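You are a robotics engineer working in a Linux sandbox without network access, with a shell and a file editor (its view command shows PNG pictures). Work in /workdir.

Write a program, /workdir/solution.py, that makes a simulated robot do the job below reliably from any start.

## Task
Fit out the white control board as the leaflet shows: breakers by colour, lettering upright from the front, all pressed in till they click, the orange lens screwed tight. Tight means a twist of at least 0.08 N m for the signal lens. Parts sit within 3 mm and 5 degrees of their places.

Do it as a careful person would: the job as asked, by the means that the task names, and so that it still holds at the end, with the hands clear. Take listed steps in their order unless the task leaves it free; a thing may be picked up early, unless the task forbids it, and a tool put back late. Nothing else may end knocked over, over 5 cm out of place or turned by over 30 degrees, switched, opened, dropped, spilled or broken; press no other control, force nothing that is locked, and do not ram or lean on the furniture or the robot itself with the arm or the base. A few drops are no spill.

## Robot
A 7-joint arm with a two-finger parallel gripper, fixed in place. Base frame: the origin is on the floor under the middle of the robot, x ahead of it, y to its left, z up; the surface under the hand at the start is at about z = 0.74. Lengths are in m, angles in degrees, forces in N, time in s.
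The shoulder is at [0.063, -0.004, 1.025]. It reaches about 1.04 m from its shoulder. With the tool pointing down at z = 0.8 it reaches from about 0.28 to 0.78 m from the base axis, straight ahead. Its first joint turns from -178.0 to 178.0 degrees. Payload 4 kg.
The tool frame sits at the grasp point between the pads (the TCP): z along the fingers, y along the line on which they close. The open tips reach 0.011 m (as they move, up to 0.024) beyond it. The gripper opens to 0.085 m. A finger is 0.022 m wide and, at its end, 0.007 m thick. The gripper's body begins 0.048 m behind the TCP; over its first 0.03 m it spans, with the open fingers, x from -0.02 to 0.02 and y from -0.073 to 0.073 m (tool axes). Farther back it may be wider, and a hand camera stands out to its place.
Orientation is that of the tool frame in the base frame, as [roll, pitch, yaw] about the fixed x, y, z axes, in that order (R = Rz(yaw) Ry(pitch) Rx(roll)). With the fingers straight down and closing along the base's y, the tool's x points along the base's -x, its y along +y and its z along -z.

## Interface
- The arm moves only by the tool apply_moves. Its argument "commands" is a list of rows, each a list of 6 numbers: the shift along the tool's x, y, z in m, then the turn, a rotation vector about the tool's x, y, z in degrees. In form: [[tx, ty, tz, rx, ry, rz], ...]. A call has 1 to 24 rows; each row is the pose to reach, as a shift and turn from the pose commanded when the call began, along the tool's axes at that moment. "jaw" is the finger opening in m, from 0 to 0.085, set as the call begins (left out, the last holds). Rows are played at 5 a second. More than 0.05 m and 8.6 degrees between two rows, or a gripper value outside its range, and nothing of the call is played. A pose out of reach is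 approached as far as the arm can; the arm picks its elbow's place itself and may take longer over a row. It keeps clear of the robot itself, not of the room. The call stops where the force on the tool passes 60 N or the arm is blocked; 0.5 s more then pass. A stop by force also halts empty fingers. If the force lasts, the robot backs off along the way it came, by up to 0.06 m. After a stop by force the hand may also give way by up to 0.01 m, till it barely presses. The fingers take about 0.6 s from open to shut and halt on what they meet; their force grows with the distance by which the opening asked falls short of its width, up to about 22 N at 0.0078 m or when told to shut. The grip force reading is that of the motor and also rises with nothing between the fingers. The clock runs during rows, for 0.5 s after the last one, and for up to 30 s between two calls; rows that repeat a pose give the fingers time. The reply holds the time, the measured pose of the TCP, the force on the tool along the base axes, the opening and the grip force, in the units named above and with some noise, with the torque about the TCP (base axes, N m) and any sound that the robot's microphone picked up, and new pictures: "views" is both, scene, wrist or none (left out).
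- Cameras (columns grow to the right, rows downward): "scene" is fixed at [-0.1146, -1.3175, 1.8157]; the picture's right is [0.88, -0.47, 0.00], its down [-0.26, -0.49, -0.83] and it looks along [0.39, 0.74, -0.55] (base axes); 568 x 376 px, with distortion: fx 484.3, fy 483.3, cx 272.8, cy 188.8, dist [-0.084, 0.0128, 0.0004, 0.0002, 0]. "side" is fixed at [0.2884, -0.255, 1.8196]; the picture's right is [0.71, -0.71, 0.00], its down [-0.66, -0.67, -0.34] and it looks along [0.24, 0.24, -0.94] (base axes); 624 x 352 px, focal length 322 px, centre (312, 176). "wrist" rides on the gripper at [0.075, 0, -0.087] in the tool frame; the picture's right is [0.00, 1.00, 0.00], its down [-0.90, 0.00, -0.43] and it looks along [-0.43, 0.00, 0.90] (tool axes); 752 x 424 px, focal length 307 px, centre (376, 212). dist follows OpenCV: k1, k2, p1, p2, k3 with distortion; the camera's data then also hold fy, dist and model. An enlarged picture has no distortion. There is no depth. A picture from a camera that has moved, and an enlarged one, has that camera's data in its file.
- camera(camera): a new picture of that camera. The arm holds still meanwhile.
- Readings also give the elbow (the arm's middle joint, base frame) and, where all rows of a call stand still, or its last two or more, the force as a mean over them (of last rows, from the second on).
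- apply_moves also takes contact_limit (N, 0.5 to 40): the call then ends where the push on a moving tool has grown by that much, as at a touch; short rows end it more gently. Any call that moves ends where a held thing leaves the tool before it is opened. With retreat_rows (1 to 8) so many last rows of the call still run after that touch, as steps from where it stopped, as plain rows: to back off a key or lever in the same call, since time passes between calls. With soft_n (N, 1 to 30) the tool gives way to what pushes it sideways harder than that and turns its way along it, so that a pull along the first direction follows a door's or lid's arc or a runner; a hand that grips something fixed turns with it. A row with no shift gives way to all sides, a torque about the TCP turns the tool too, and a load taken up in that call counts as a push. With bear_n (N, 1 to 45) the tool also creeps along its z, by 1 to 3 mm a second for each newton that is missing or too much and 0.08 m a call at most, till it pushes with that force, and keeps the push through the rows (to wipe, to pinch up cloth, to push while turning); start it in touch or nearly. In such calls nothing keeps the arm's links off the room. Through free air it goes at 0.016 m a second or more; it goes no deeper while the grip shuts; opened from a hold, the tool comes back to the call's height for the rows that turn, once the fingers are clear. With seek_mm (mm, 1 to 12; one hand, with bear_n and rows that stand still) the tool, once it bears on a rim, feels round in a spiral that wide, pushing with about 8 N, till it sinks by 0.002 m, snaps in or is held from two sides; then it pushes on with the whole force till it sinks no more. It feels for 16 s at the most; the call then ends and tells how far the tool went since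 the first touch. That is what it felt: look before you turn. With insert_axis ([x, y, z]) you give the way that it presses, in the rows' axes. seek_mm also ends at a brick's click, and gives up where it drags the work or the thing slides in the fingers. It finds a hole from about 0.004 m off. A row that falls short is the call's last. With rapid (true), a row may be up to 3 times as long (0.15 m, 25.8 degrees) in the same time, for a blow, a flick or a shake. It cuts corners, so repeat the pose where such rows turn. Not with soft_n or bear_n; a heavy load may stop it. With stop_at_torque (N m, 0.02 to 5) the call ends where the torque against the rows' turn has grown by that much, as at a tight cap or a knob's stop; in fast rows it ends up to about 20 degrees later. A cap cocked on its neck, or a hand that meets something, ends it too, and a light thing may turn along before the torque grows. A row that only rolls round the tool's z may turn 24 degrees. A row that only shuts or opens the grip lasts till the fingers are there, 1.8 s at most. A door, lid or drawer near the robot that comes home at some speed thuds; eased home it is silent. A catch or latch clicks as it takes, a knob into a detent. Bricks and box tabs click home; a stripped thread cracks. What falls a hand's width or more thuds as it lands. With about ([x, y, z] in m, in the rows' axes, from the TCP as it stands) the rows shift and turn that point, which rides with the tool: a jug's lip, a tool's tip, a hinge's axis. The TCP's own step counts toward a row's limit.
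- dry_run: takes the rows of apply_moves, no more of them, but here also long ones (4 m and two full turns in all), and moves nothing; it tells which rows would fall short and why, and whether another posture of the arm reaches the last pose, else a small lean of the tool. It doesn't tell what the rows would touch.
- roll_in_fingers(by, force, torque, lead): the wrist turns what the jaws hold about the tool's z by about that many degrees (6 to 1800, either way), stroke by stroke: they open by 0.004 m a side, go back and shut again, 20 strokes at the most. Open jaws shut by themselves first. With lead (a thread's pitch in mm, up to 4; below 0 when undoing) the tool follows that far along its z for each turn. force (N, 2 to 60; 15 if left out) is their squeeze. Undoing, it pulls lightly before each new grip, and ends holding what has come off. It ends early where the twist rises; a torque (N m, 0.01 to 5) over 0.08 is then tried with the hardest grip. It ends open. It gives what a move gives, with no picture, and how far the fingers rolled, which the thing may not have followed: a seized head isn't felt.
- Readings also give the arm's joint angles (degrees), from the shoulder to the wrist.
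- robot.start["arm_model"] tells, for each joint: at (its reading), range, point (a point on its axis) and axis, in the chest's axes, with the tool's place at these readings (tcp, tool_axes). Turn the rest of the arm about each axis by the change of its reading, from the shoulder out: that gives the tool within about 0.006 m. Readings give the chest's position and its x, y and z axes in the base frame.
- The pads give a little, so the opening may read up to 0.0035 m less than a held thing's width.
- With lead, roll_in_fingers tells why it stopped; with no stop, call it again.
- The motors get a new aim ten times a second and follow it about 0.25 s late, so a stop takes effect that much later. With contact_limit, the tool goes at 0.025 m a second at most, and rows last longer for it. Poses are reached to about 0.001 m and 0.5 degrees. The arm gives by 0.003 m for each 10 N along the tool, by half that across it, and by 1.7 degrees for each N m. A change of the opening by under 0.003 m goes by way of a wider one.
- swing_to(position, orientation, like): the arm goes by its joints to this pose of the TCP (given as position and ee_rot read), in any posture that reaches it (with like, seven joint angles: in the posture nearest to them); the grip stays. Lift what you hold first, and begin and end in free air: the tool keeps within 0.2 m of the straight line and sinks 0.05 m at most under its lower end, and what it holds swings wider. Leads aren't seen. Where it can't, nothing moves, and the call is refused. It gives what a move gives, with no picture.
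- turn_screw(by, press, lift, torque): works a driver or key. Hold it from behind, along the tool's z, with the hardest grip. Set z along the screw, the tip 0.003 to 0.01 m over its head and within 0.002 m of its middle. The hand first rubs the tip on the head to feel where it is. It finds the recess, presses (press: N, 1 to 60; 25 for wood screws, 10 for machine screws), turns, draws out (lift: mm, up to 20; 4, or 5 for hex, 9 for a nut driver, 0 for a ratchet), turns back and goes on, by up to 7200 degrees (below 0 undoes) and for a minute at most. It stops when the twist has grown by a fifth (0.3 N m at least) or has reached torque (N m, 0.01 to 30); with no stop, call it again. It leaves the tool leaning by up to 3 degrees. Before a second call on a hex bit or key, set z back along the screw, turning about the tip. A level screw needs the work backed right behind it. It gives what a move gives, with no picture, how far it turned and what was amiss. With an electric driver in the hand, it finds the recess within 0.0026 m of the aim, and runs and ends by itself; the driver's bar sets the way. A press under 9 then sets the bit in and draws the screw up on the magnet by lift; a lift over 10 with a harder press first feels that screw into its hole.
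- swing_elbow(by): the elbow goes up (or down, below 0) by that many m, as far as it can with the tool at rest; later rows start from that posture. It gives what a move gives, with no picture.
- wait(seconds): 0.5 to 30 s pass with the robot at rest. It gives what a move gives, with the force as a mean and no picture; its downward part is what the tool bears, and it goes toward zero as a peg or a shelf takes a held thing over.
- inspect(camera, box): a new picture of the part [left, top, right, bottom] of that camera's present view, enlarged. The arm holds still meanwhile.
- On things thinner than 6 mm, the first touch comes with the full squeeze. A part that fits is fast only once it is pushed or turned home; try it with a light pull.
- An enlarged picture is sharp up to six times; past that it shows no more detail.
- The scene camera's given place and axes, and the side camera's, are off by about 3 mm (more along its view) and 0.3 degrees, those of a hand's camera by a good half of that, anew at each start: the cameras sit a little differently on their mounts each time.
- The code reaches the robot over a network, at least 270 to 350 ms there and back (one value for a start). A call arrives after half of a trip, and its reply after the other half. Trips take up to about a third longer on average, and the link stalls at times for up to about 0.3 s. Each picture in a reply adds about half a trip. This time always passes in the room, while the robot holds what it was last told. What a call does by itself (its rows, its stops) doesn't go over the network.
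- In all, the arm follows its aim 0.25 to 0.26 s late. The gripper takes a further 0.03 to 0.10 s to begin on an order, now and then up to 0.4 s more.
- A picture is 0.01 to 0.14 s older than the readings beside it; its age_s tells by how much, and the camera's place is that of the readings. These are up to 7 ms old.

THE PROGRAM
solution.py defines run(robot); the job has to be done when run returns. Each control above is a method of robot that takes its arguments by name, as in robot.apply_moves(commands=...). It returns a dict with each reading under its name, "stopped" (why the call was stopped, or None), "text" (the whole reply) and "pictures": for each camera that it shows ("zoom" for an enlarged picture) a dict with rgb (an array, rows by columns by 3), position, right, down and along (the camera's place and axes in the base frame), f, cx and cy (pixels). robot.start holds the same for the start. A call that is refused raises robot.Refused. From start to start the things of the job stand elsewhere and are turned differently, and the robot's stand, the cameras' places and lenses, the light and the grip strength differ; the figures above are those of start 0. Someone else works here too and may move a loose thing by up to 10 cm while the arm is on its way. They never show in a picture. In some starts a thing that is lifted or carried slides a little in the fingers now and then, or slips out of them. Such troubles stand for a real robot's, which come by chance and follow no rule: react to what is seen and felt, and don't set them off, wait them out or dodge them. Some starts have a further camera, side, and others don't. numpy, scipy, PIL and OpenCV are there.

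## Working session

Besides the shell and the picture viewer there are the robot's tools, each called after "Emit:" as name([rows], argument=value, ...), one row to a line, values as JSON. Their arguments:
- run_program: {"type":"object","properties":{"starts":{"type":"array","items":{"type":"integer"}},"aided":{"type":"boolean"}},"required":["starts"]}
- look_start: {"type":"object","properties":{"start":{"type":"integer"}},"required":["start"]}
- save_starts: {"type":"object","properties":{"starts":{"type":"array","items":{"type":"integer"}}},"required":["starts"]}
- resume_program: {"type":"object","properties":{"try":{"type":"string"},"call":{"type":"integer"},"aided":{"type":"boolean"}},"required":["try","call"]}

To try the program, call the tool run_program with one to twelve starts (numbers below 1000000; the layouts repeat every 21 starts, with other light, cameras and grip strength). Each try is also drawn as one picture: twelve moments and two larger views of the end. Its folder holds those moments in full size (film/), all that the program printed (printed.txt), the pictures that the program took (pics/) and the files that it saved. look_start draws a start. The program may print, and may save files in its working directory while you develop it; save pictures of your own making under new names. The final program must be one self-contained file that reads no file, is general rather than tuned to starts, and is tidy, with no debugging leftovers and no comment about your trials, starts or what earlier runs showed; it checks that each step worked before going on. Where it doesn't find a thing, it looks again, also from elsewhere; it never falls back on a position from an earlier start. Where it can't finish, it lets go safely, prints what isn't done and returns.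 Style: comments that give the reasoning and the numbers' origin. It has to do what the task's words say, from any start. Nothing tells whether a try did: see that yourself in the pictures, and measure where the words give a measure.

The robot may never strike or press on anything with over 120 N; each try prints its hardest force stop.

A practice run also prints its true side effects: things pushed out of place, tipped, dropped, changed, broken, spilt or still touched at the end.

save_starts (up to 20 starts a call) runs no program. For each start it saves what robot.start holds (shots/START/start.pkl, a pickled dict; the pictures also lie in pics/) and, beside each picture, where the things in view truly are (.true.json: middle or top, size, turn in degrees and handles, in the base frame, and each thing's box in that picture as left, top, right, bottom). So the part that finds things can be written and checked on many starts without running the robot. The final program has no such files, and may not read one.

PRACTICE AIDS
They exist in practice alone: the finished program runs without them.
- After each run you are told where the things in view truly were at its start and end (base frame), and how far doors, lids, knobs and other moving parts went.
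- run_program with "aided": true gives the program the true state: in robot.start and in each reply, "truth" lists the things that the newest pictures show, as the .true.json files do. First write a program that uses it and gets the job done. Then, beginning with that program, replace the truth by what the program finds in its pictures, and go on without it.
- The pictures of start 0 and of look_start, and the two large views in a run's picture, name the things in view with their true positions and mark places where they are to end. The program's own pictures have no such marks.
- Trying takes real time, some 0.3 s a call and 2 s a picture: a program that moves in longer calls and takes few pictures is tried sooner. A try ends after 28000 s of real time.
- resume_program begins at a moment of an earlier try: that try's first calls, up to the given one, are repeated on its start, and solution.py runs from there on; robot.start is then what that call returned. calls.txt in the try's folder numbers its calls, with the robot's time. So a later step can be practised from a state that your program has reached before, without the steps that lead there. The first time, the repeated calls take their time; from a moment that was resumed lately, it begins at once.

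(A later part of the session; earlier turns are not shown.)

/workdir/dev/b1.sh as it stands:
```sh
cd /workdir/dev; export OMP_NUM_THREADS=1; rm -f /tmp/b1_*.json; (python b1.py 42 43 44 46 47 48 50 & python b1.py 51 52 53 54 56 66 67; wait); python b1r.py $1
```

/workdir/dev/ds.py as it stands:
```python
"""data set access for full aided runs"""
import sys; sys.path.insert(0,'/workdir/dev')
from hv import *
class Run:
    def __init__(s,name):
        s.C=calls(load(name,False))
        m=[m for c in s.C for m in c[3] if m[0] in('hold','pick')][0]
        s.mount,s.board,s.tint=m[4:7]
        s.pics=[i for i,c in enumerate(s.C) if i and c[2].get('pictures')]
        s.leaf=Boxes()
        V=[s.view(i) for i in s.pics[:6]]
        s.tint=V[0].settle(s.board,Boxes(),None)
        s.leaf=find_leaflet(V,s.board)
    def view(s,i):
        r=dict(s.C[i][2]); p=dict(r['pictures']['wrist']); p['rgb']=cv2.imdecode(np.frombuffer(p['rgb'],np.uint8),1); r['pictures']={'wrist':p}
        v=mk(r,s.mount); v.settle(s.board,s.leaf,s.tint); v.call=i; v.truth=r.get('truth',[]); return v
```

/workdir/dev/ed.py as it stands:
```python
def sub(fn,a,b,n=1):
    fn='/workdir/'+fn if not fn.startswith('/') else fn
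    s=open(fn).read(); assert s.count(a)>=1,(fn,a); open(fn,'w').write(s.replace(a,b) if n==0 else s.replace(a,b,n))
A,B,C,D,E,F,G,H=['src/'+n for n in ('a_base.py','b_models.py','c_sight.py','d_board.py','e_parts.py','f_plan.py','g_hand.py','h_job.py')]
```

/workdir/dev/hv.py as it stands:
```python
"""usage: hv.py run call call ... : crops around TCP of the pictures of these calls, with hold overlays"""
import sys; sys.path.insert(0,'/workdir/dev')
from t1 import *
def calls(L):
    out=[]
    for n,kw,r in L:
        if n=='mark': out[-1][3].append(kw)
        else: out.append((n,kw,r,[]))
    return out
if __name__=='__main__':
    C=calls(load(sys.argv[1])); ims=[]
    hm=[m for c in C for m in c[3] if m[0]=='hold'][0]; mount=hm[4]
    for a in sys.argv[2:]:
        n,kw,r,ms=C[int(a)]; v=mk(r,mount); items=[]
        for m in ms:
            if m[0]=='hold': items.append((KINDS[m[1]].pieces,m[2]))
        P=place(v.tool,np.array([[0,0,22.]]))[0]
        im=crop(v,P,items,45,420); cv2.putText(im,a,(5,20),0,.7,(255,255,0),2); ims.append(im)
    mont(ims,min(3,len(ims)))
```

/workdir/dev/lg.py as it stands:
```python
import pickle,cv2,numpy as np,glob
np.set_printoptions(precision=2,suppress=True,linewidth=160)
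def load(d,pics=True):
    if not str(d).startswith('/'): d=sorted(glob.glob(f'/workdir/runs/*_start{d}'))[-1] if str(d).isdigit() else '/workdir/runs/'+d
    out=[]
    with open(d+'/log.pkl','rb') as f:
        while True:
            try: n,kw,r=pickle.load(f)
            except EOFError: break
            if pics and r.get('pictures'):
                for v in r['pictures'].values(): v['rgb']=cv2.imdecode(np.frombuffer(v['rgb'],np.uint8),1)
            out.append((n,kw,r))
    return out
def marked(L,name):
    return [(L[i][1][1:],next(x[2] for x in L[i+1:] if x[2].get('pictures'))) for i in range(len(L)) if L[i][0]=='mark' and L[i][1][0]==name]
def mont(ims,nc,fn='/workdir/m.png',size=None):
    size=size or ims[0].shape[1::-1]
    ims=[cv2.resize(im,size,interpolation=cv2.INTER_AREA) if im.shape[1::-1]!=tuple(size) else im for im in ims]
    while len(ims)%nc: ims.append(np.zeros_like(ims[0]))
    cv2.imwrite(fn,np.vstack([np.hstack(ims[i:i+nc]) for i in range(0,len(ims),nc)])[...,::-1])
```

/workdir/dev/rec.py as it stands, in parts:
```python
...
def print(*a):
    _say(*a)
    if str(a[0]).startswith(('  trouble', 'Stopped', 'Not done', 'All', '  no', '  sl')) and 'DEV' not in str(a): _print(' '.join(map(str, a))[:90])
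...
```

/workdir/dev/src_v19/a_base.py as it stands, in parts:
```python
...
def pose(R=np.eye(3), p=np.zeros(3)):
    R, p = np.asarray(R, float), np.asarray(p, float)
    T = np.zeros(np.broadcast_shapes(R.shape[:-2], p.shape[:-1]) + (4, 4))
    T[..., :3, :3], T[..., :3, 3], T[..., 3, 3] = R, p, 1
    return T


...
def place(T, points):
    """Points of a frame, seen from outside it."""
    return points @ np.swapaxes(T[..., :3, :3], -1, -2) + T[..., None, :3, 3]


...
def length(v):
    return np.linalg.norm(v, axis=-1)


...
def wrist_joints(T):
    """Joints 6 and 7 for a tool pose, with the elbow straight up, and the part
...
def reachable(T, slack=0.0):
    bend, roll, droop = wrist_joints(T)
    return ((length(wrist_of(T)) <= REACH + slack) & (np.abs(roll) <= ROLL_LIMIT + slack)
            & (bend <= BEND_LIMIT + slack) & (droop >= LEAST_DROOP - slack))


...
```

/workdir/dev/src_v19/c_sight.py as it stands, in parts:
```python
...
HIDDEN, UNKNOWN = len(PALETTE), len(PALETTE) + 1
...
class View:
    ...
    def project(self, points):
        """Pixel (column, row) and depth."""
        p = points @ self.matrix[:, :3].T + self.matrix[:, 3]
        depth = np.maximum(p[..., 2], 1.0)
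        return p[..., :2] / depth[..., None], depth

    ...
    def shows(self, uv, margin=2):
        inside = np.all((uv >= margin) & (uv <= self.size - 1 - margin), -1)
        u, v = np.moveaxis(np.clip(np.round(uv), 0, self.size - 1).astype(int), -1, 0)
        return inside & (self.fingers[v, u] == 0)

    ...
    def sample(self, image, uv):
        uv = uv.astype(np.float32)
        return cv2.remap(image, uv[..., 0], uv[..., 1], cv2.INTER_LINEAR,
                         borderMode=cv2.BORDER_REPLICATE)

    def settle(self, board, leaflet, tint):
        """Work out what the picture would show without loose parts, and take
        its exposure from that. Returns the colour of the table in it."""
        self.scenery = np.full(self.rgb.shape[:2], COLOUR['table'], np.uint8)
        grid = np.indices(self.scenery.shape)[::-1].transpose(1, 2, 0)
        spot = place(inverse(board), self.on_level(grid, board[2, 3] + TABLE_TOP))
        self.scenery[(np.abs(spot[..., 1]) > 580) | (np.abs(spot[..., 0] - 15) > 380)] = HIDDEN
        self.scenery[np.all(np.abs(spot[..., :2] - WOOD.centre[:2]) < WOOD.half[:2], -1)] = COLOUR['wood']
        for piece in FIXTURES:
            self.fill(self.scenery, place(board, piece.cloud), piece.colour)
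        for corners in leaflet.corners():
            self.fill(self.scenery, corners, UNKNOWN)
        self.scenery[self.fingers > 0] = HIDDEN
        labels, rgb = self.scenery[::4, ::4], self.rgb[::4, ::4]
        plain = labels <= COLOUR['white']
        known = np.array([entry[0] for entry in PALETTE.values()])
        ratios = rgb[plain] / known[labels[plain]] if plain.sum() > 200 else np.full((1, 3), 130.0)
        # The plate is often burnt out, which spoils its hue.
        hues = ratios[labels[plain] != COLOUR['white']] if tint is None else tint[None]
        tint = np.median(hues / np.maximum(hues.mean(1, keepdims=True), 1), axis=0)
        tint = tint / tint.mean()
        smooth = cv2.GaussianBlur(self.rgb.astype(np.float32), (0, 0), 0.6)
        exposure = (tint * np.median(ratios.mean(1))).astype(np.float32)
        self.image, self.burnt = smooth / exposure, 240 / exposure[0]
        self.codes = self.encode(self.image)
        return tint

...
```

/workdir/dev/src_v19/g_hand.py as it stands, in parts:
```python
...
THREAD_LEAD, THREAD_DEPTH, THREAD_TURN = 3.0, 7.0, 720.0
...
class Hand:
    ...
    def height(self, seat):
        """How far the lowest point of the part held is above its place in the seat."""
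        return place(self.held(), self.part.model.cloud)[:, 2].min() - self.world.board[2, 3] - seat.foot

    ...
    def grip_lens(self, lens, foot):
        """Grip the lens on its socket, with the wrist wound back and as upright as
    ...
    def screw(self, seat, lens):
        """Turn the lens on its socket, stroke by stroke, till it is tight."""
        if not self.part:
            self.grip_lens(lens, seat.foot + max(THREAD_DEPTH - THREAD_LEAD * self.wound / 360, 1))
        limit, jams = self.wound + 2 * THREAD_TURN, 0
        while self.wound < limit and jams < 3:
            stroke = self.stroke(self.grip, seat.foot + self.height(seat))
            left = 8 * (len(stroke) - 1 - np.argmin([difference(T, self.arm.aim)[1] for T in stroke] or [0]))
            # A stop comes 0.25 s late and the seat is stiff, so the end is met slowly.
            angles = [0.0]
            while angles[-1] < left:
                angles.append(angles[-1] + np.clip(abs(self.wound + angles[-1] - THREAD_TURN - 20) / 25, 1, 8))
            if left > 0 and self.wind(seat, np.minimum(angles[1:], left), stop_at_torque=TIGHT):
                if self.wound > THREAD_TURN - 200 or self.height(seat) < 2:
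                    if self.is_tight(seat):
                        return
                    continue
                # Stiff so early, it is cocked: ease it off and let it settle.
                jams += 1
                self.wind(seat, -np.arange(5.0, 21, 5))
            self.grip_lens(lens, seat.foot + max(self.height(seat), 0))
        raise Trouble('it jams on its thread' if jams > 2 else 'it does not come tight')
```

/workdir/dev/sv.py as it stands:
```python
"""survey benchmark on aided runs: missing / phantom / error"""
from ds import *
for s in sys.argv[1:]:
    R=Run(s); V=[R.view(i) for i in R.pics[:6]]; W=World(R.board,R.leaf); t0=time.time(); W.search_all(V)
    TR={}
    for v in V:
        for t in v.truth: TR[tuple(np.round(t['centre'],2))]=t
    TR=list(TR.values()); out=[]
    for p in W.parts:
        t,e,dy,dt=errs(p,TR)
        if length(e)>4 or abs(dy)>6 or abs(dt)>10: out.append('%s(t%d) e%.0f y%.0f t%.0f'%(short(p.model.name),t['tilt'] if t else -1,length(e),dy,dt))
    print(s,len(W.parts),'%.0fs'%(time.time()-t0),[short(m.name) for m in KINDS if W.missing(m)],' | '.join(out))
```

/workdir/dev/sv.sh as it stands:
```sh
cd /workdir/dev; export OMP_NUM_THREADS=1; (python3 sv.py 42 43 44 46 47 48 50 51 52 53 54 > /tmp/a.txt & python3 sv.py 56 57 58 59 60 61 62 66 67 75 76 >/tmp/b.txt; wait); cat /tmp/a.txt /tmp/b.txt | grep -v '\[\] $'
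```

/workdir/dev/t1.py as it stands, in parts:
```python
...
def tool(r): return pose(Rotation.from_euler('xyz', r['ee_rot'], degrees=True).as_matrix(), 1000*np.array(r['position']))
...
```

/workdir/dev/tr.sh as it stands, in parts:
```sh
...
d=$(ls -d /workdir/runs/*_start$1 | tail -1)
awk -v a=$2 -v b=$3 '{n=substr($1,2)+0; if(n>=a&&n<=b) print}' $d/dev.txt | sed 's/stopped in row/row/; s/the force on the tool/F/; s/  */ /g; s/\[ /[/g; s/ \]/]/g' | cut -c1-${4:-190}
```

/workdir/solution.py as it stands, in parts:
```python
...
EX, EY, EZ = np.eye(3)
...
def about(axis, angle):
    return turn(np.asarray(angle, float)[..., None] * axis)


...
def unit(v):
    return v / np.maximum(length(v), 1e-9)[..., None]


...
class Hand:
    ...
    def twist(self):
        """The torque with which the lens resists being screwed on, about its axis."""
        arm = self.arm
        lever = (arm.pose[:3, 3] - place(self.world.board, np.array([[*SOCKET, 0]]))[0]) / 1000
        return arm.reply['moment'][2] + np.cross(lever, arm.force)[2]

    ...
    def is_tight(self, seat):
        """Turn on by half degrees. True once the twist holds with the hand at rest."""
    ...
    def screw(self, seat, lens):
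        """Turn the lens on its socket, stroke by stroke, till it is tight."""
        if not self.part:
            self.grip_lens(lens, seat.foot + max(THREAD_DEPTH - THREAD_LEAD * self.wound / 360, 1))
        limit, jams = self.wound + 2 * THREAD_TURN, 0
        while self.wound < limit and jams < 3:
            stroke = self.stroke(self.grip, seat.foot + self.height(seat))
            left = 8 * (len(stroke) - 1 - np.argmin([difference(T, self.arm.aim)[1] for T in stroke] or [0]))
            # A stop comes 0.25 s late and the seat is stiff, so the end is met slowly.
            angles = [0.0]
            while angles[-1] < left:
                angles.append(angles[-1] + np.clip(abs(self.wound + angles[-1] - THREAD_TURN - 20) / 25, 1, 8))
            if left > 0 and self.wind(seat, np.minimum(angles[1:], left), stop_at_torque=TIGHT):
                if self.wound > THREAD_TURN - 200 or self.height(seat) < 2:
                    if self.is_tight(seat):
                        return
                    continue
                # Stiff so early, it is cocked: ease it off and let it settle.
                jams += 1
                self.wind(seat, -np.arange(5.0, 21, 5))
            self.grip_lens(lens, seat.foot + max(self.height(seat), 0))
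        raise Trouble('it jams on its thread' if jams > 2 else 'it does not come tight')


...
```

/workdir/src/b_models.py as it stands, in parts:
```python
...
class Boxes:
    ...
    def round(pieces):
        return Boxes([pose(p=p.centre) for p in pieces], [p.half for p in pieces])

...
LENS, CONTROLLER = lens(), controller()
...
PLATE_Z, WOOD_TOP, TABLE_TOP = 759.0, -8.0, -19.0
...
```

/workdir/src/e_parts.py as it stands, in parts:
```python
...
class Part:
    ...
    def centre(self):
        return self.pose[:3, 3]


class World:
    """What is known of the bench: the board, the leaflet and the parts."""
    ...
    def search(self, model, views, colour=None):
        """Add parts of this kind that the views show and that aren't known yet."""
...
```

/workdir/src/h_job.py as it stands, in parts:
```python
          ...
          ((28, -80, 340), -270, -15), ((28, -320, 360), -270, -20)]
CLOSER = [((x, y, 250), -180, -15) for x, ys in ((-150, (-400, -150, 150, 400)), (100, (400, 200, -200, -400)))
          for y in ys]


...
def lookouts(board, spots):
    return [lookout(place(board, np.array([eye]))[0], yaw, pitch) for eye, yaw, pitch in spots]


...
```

View /workdir/m.png

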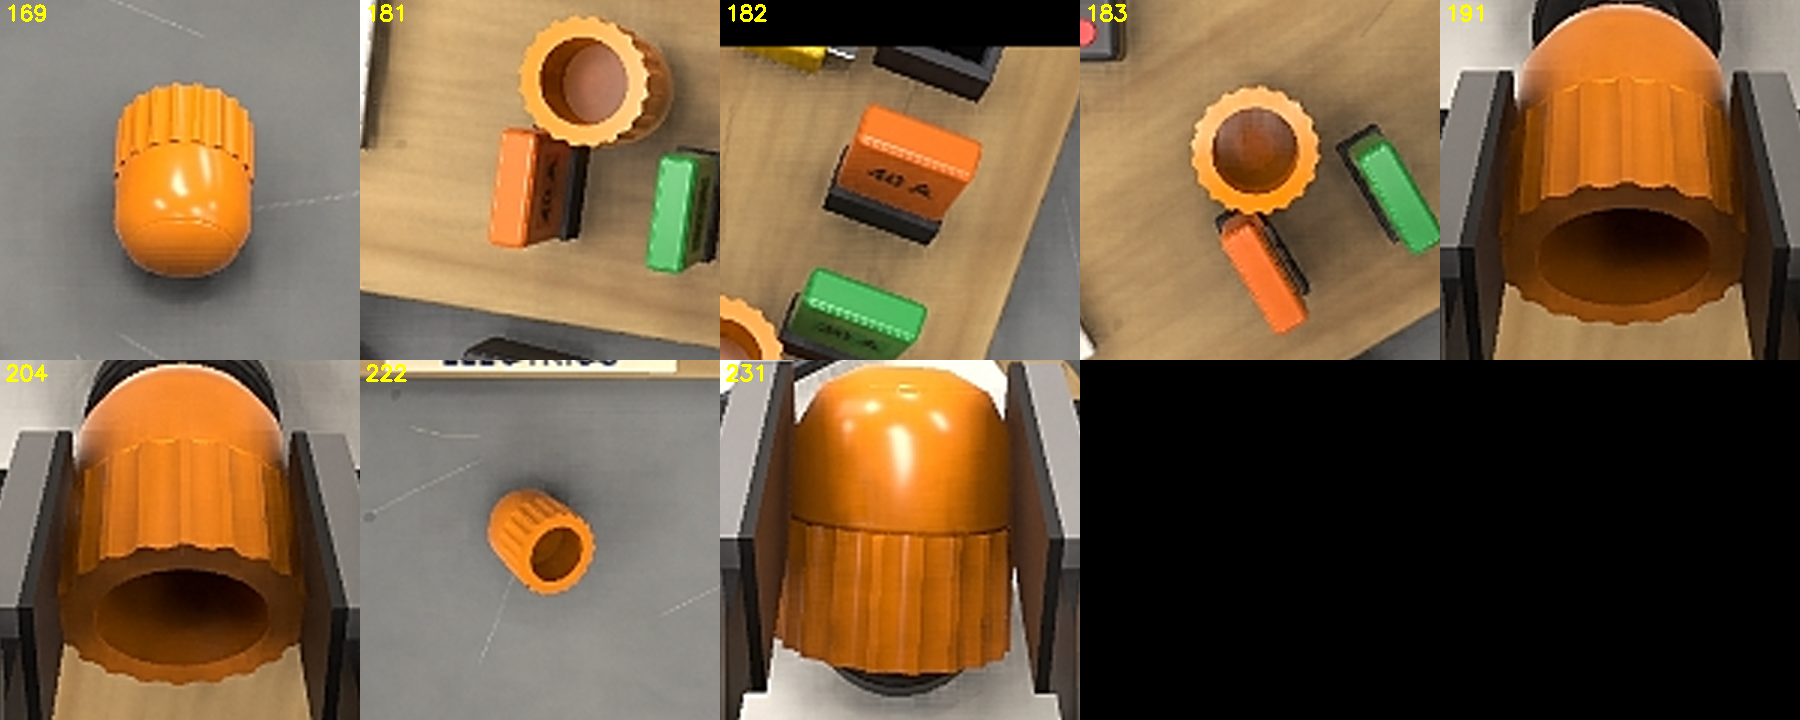

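```bash
cd /workdir && for s in 106; do grep -h "wound\|trouble" runs/029_start$s/dev.txt | sed 's/  */ /g' | cut -c1-150 | tail -6; done; cd dev; python3 - <<'EOF'
from hv import *
C=calls(load('029_start106',False))
for i in range(186,214):
    n,kw,r,_=C[i]; T=tool(r)
    print(i,n,len(kw.get('commands',[])),{k:round(v,3) if isinstance(v,float) else v for k,v in kw.items() if k not in('commands','views','position','orientation','like')},T[:3,3].round(1),'op %.1f'%(1e3*r['opening']),'j7 %.0f'%r['joint angles'][6],np.round(r['force'],1))
EOF
```

```text
[194 511] wound 440 h 12.7 twist -0.06 [2.4 0.1 0. ] False []
[198 523] wound 528 h 13.0 twist -0.00 [ 0.5 -2.5 -0.7] False []
[202 535] wound 616 h 13.4 twist 0.02 [-2.2 -2.4 0.8] False []
[207 551] wound 704 h 13.8 twist 0.10 [-0.7 -2.8 0.2] False []
[211 564] wound 716 h 15.3 twist -0.10 [-0.5 0.7 -0.2] True []
[213 567] the lens: wound 716 h 15.3 twist 0.16 True []
186 apply_moves 11 {'stop_at_torque': 0.15} [ 803.  -177.8  815.1] op 30.4 j7 -53 [-2.3 -1.5  0.2]
187 apply_moves 1 {'jaw': 0.039} [ 804.7 -176.9  815.2] op 39.0 j7 -53 [ 0.6  0.2 -0.1]
188 apply_moves 24 {} [ 800.4 -184.7  815.5] op 39.0 j7 43 [-0.3  0.3  0.4]
189 apply_moves 1 {'jaw': 0.02} [ 800.8 -185.9  816.2] op 29.9 j7 43 [ 2.  -2.1  0.6]
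190 apply_moves 11 {'stop_at_torque': 0.15} [ 803.4 -178.2  815.8] op 29.9 j7 -53 [-1.4 -2.7  2.2]
191 apply_moves 1 {'jaw': 0.039} [ 804.1 -177.2  815.7] op 38.7 j7 -53 [-0.1  0.2 -0.4]
192 apply_moves 24 {} [ 800.3 -186.7  816.4] op 38.7 j7 43 [ 0.4 -0.3 -0.3]
193 apply_moves 1 {'jaw': 0.02} [ 800.  -186.4  817. ] op 30.0 j7 43 [-1.6  0.6  0. ]
194 apply_moves 11 {'stop_at_torque': 0.15} [ 802.7 -177.4  816.5] op 30.0 j7 -52 [2.4 0.1 0. ]
195 apply_moves 1 {'jaw': 0.039} [ 802.8 -177.4  816.6] op 38.8 j7 -53 [-0.6 -0.7 -0.2]
196 apply_moves 24 {} [ 800.5 -186.4  817.2] op 38.8 j7 43 [-0.3  0.5 -0.3]
197 apply_moves 1 {'jaw': 0.02} [ 800.3 -186.1  817.3] op 30.0 j7 43 [-1.3  0.9 -0.4]
198 apply_moves 11 {'stop_at_torque': 0.15} [ 802.9 -177.7  816.9] op 29.4 j7 -53 [ 0.5 -2.5 -0.7]
199 apply_moves 1 {'jaw': 0.039} [ 802.8 -176.4  816.6] op 38.5 j7 -53 [-0.4  0.2  0.4]
200 apply_moves 24 {} [ 801.4 -186.5  818. ] op 38.5 j7 43 [0.1 0.1 0. ]
201 apply_moves 1 {'jaw': 0.02} [ 800.9 -186.   817.9] op 29.4 j7 44 [-1.6  2.  -0.6]
202 apply_moves 14 {'stop_at_torque': 0.15} [ 803.2 -178.2  817.3] op 29.4 j7 -53 [-2.2 -2.4  0.8]
203 apply_moves 1 {'jaw': 0.039} [ 803.2 -177.7  816.6] op 38.3 j7 -53 [ 0.4 -0.2  0.5]
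204 apply_moves 24 {} [ 801.5 -184.9  818.6] op 38.3 j7 43 [-0.1 -0.5 -0.8]
205 apply_moves 1 {'jaw': 0.02} [ 801.5 -185.3  818.3] op 29.2 j7 43 [1.  0.  1.1]
206 apply_moves 24 {'stop_at_torque': 0.15} [ 802.7 -179.5  817.9] op 29.2 j7 -43 [ 0.4 -2.8  1.7]
207 apply_moves 7 {'stop_at_torque': 0.15} [ 803.6 -178.8  817.7] op 29.2 j7 -53 [-0.7 -2.8  0.2]
208 apply_moves 1 {'jaw': 0.039} [ 803.9 -177.4  817.5] op 39.5 j7 -53 [ 0.8 -0.1 -0.1]
209 apply_moves 24 {} [ 801.  -186.7  818.5] op 39.5 j7 43 [ 0.4 -0.1 -0.1]
210 apply_moves 1 {'jaw': 0.02} [ 800.6 -186.2  819.1] op 29.9 j7 43 [-2.3  1.8  0.9]
211 apply_moves 24 {'stop_at_torque': 0.15} [ 800.1 -184.7  819.1] op 29.9 j7 29 [-0.5  0.7 -0.2]
212 apply_moves 4 {} [ 800.1 -184.7  819.1] op 29.9 j7 29 [-1.  -0.5  0.5]
213 apply_moves 4 {} [ 800.  -184.6  819.1] op 29.9 j7 29 [2.3 0.5 0.2]
```

```bash
cd /workdir && grep -h "the lens:" runs/02[468]_*/dev.txt | awk '{printf "%s/%s/%s  ", $6,$8,$10}'; echo; cd dev && python3 - <<'EOF'
from ed import *
sub(G,'''        if not self.part:
            self.grip_lens(lens, seat.foot + max(THREAD_DEPTH - THREAD_LEAD * self.wound / 360, 1))
''','''        def thread_left():
            return max(THREAD_DEPTH - THREAD_LEAD * self.wound / 360, 1)

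        if not self.part:
            self.grip_lens(lens, seat.foot + thread_left())
''')
sub(G,'''            self.grip_lens(lens, seat.foot + max(self.height(seat), 0))
''','''            # Each new grip comes out a little high, which must not add up.
            self.grip_lens(lens, seat.foot + np.clip(self.height(seat), 0, thread_left()))
''')
EOF
cat > tb2.py <<'EOF'
from ds import *
ims=[]
for name in sys.argv[1:]:
    R=Run(name); v=R.view(R.pics[0]); print(name,R.board[:2,3].round())
    xs,ys=np.arange(-520,520,2.),np.arange(-760,760,2.)
    g=np.stack(np.broadcast_arrays(xs[::-1,None],ys[::-1],TABLE_TOP),-1); im=np.zeros(g.shape,np.uint8)
    for i in R.pics[:6][::-1]:
        v=R.view(i); uv=v.project(place(R.board,g))[0]; ok=v.shows(uv); im[ok]=v.sample(v.rgb,uv)[ok]
    cv2.rectangle(im,(90,(520-395)//2),(670,(520+365)//2),(255,0,0),1); ims.append(im)
mont(ims,3,size=(600,410))
EOF
python tb2.py 029_start112 029_start106 029_start108 028_start113 028_start114 028_start107
```

```text
728/0.3/0.23  721/0.4/0.16  731/-0.3/0.15  734/0.7/0.23  722/-0.8/0.16  747/-2.8/0.20  854/-2.0/0.21  728/-0.5/0.19  753/-0.1/0.17  729/-1.1/0.16  720/0.4/0.28  721/0.9/0.20  858/-1.3/0.23  848/-1.8/0.20  721/-2.2/0.19  720/-0.9/0.24  722/-0.2/0.19  720/-0.6/0.29  721/-1.2/0.27  948/1.2/0.16  721/-3.5/0.24  719/0.5/0.32  745/-0.3/0.18  744/4.6/0.26  720/0.2/0.23  718/15.4/0.28  733/-0.2/0.22  Traceback (most recent call last):
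  File "/workdir/dev/tb2.py", line 4, in <module>
    R=Run(name); v=R.view(R.pics[0]); print(name,R.board[:2,3].round())
  File "/workdir/dev/ds.py", line 7, in __init__
    m=[m for c in s.C for m in c[3] if m[0] in('hold','pick')][0]
      ~~~~~~~~~~~~~~~~~~~~~~~~~~~~~~~~~~~~~~~~~~~~~~~~~~~~~~~~^^^
IndexError: list index out of range
```

View /workdir/m.png

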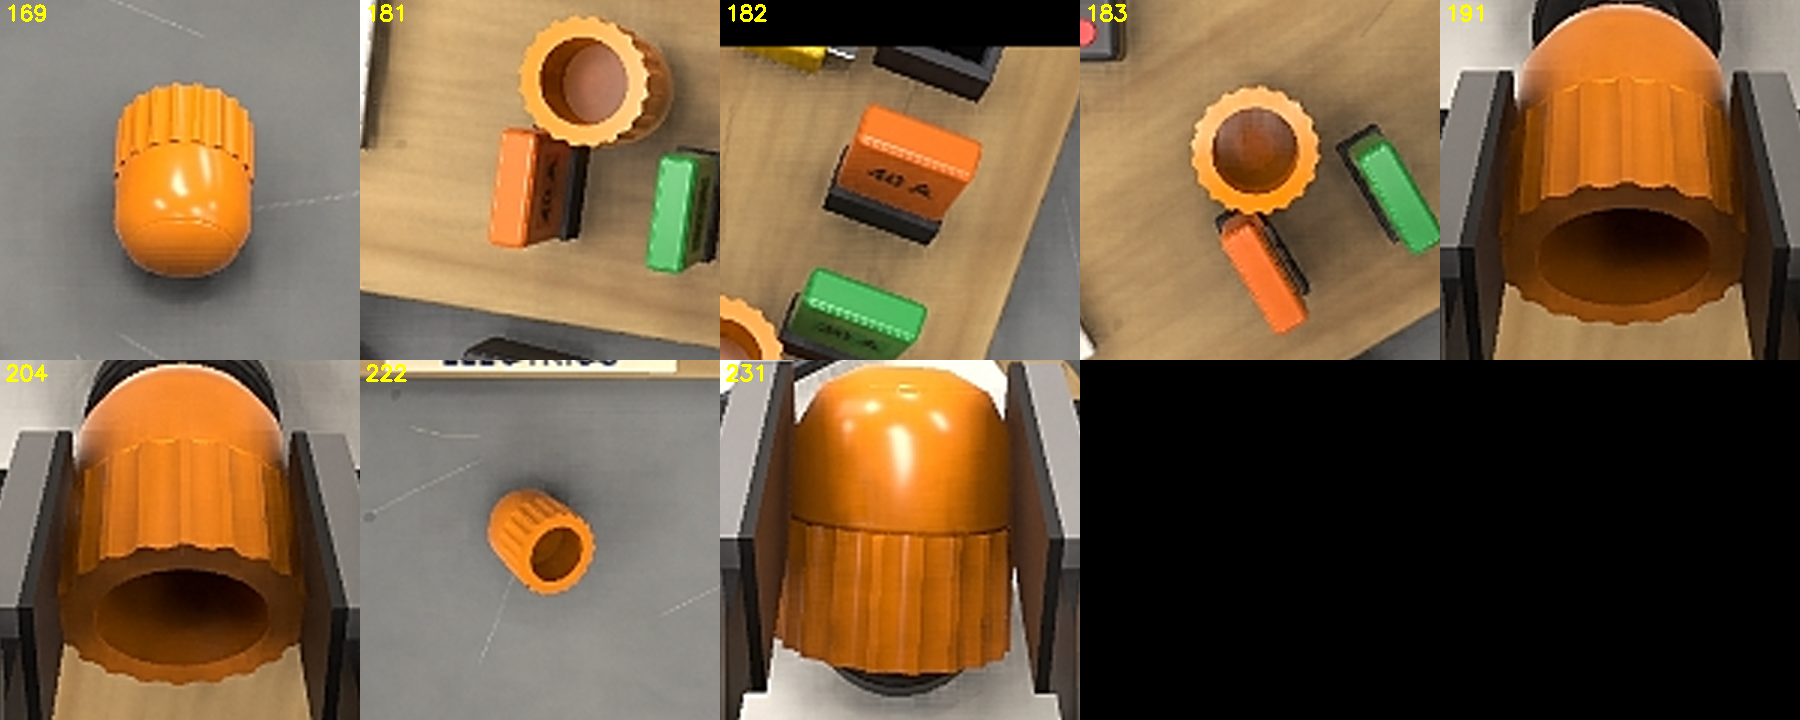

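```bash
cd /workdir/dev && python tb2.py 027_start112 029_start106 029_start108 028_start113 028_start114 028_start107
```

```text
027_start112 [580. -90.]
029_start106 [680. -41.]
029_start108 [580. 210.]
028_start113 [ 580. -190.]
028_start114 [630. -89.]
028_start107 [580. -40.]
```

View /workdir/m.png

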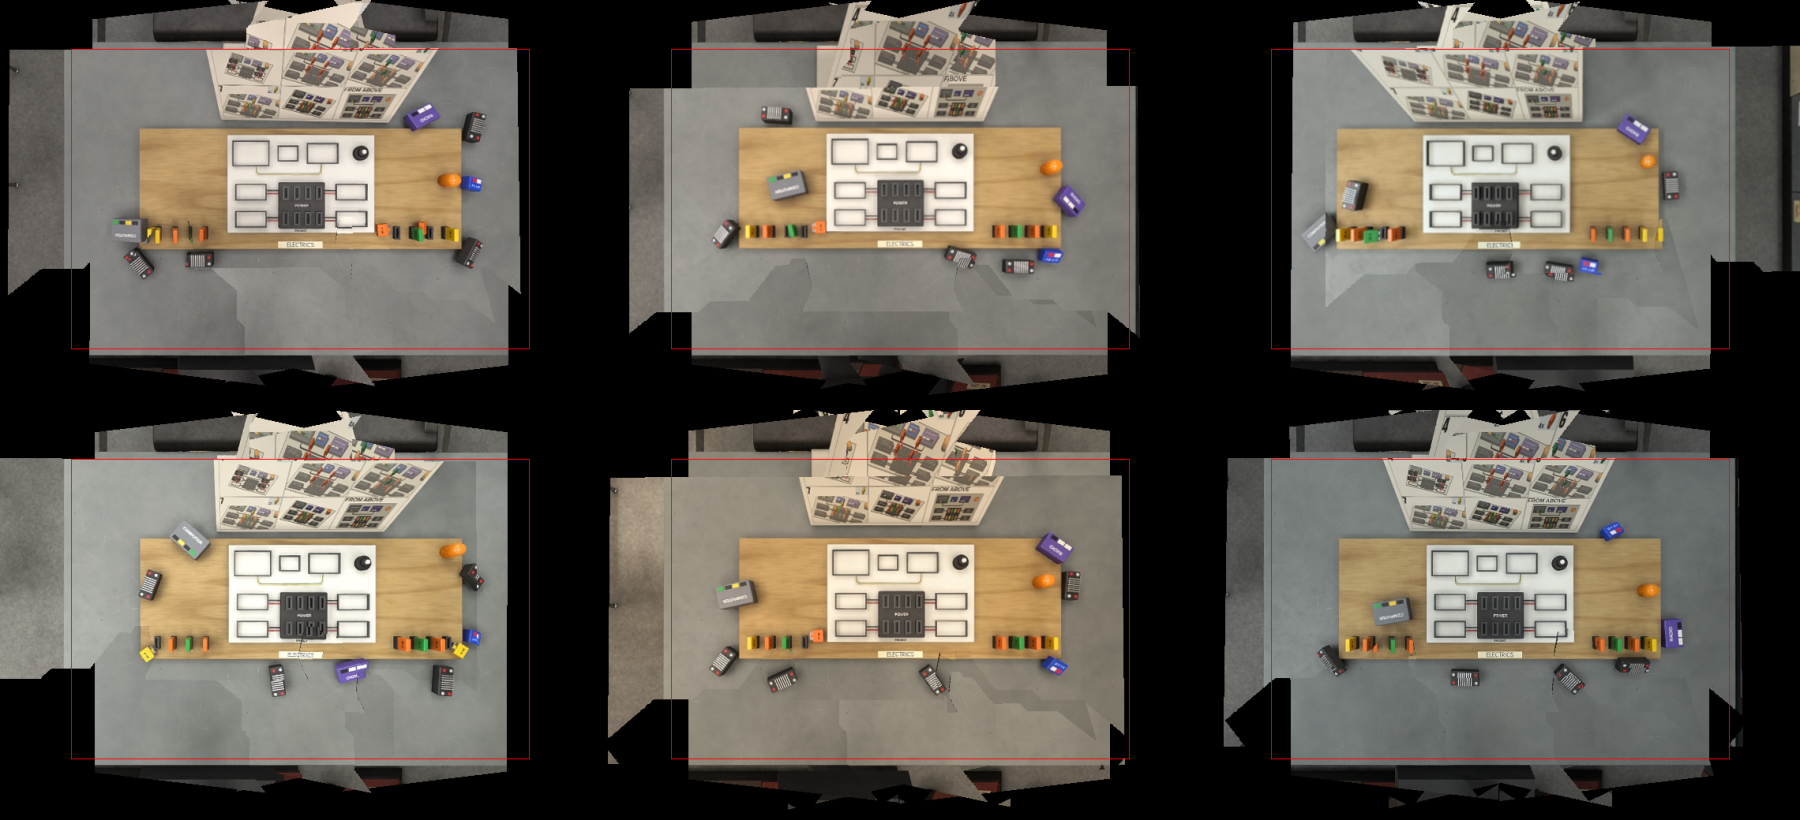

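```bash
cd /workdir/dev && python3 - <<'EOF'
from ed import *
sub(C,'''        self.scenery[(np.abs(spot[..., 1]) > 580) | (np.abs(spot[..., 0] - 15) > 380)] = HIDDEN
''','''        # The table measures 790 by 1200 mm; what lies beyond it is ignored.
        self.scenery[(np.abs(spot[..., 1]) > 598) | (np.abs(spot[..., 0] - 15) > 393)] = HIDDEN
''')
sub(H,'''CLOSER = [((x, y, 250), -180, -15) for x, ys in ((-150, (-400, -150, 150, 400)), (100, (400, 200, -200, -400)))
          for y in ys]
''','''CLOSER = [((x, y, 250), -180, -15) for x, ys in (
    (-150, (-400, -150, 150, 400)), (100, (400, 200, -200, -400)), (-290, (-420, -200, 200, 420))) for y in ys]
''')
EOF
python3 - <<'EOF'
from t1 import *
for b in ((580,-90),(680,-41),(580,210),(580,-190),(630,-89)):
    B=pose(p=(*b,759)); L=lookouts(B,CLOSER[-4:]); print(b,[(bool(reachable(T,8)),int(wrist_joints(T)[0]),int(length(T[:2,3]))) for T in L])
EOF
```

```text
(580, -90) [(True, 57, 563), (True, 39, 376), (True, 32, 264), (True, 42, 408)]
(680, -41) [(True, 52, 572), (True, 35, 416), (True, 30, 375), (True, 45, 509)]
(580, 210) [(True, 35, 318), (True, 29, 240), (True, 48, 475), (True, 73, 674)]
(580, -190) [(True, 70, 655), (True, 46, 457), (True, 29, 240), (True, 36, 332)]
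(630, -89) [(True, 57, 585), (True, 38, 409), (True, 29, 310), (True, 41, 440)]
```

```bash
cd /workdir/dev && python3 - <<'EOF'
from ds import *
R0=Run('027_start112'); R=Run.__new__(Run); R.C=calls(load('029_start112',False)); R.mount,R.board,R.tint,R.leaf=R0.mount,R0.board,R0.tint,R0.leaf
P=np.array([208,-526,756.])
V=[R.view(i) for i in range(140,158) if R.C[i][2].get('pictures')]
for k,v in enumerate(V):
    W=World(R.board,R.leaf); W.search(LENS,V[max(k-2,0):k+1]); uv=v.project(P)[0]
    print(v.call,uv.round(),bool(v.shows(uv)),[(p.centre.round(),p.pose[:3,2].round(2)) for p in W.parts])
EOF
```

```text
142 [426. 655.] False []
143 [1052.   75.] False []
144 [810. 517.] False []
145 [ 95. 715.] False []
146 [ 92. 523.] False [(array([ 524., -296.,  767.]), array([ 0.11, -0.99, -0.  ]))]
147 [708. 417.] False []
148 [ 824. -249.] False []
149 [726.  81.] True [(array([ 209., -526.,  756.]), array([ 0.75,  0.66, -0.  ]))]
150 [419. 392.] False [(array([ 209., -526.,  756.]), array([ 0.75,  0.66, -0.  ]))]
151 [675. 391.] False [(array([ 209., -526.,  756.]), array([ 0.75,  0.66, -0.  ]))]
152 [995. 398.] False []
153 [1258.  382.] False []
154 [1137.  597.] False []
155 [959. 597.] False []
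156 [596. 589.] False []
157 [411. 598.] False []
```

```bash
cd /workdir/dev && python3 - <<'EOF'
from ed import *
sub(H,'''(-290, (-420, -200, 200, 420)))''','''(-290, (-450, 450)))''')
sub(G,'''                    if self.is_tight(seat):
                        return
''','''                    if self.is_tight(seat):
                        print('  tight, with a twist of %.2f N m' % self.twist())
                        return
''')
EOF
bash b1.sh 2>&1 | tail -2 | cut -c1-200; bash sv.sh | cut -c1-150; cat chk.py; cd ..; cp -r src dev/src_v20; cat src/[a-z]_*.py > solution.py; python3 -m pyflakes solution.py 2>&1 | head; awk 'length>120' solution.py; grep -n -i "dev\b\|debug\|trial\|run [0-9]\|start [0-9]\|open(" solution.py | head
```

```text
481 bad 30 (target 22) none 5 weak 0
G 6/0/102  O 12/0/99  Y 0/0/115  com 3/0/18  con 8/0/92  len 0/0/21  rad 1/0/17  reg 0/0/17  
48 16 26s [] O(t14) e5 y1 t-12 | G(t53) e3 y0 t-15
66 16 23s [] com(t7) e5 y-0 t5 | O(t13) e6 y1 t-1
"""order and troubles of the tries of a run, from printed/dev logs"""
import sys,glob,re
for d in sorted(glob.glob('/workdir/runs/%s_start*'%sys.argv[1])):
    import os
    f=d+'/dev.txt' if os.path.exists(d+'/dev.txt') else d+'/printed.txt'
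    L=[re.sub(r'^\[\d+ \d+\] ','',l.rstrip()) for l in open(f)]
    seq=[l for l in L if re.match(r'\w.* for the (frame|slot|socket)',l) and 'on the way' not in l]
    code=''.join({'co':'C','re':'R','ra':'A','si':'L','sp':'s','or':'o','gr':'g','ye':'y'}[l[:2]] for l in seq)
    ok=re.fullmatch('C+R+A+L+s+o+g+y+',code) is not None
    lens=[l.strip() for l in L if 'the lens: wound' in l]
    other=[l.strip()[:60] for l in L if l.startswith('  ') and not l.startswith('   ') and 'the lens: wound' not in l]
    print(d.split('_start')[1],'order ok' if ok else 'ORDER '+code,lens[-1][10:45] if lens else '',other)
python3.13: No module named pyflakes
        return [(*R @ (a + b) / 2, *R @ unit(np.cross(EY, b - a)), piece.colour, np.pi * (a + b)[0] * length(b - a) / 20)
```

```bash
cd /workdir/dev && python3 - <<'EOF'
from ed import *
s=open('/workdir/'+B).read()
old='''        return [(*R @ (a + b) / 2, *R @ unit(np.cross(EY, b - a)), piece.colour, np.pi * (a + b)[0] * length(b - a) / 20)
                for a, b in zip(profile, profile[1:]) for R in about(EZ, np.arange(0, 360, 18))]
'''
if old in s:
    sub(B,old,'''        middles, stretches = (profile[1:] + profile[:-1]) / 2, np.diff(profile, axis=0)
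        return [(*R @ middle, *R @ unit(np.cross(EY, stretch)), piece.colour, np.pi * middle[0] * length(stretch) / 10)
                for middle, stretch in zip(middles, stretches) for R in about(EZ, np.arange(0, 360, 18))]
''')
s=open('chk.py').read()
s=s.replace("if 'the lens: wound' in l]","if 'the lens: wound' in l or 'tight, with' in l]").replace("and 'the lens: wound' not in l]","and 'the lens: wound' not in l and 'tight, with' not in l]").replace("lens[-1][10:45]","lens[-1][-22:]")
open('chk.py','w').write(s)
EOF
python3 -c "
from t1 import *
print(LENS.spots.shape, LENS.weights.sum())"; cd ..; rm -rf dev/src_v20; cp -r src dev/src_v20; cat src/[a-z]_*.py > solution.py; awk 'length>120' solution.py; python3 -c "import solution; print('imports')"; rm -rf __pycache__; wc -l solution.py; ls runs | grep -E "start(116|117|119|122|123|124|125|126|127|128|130|131)$"
```

```text
(220, 3) 4531.1743
imports
2419 solution.py
```

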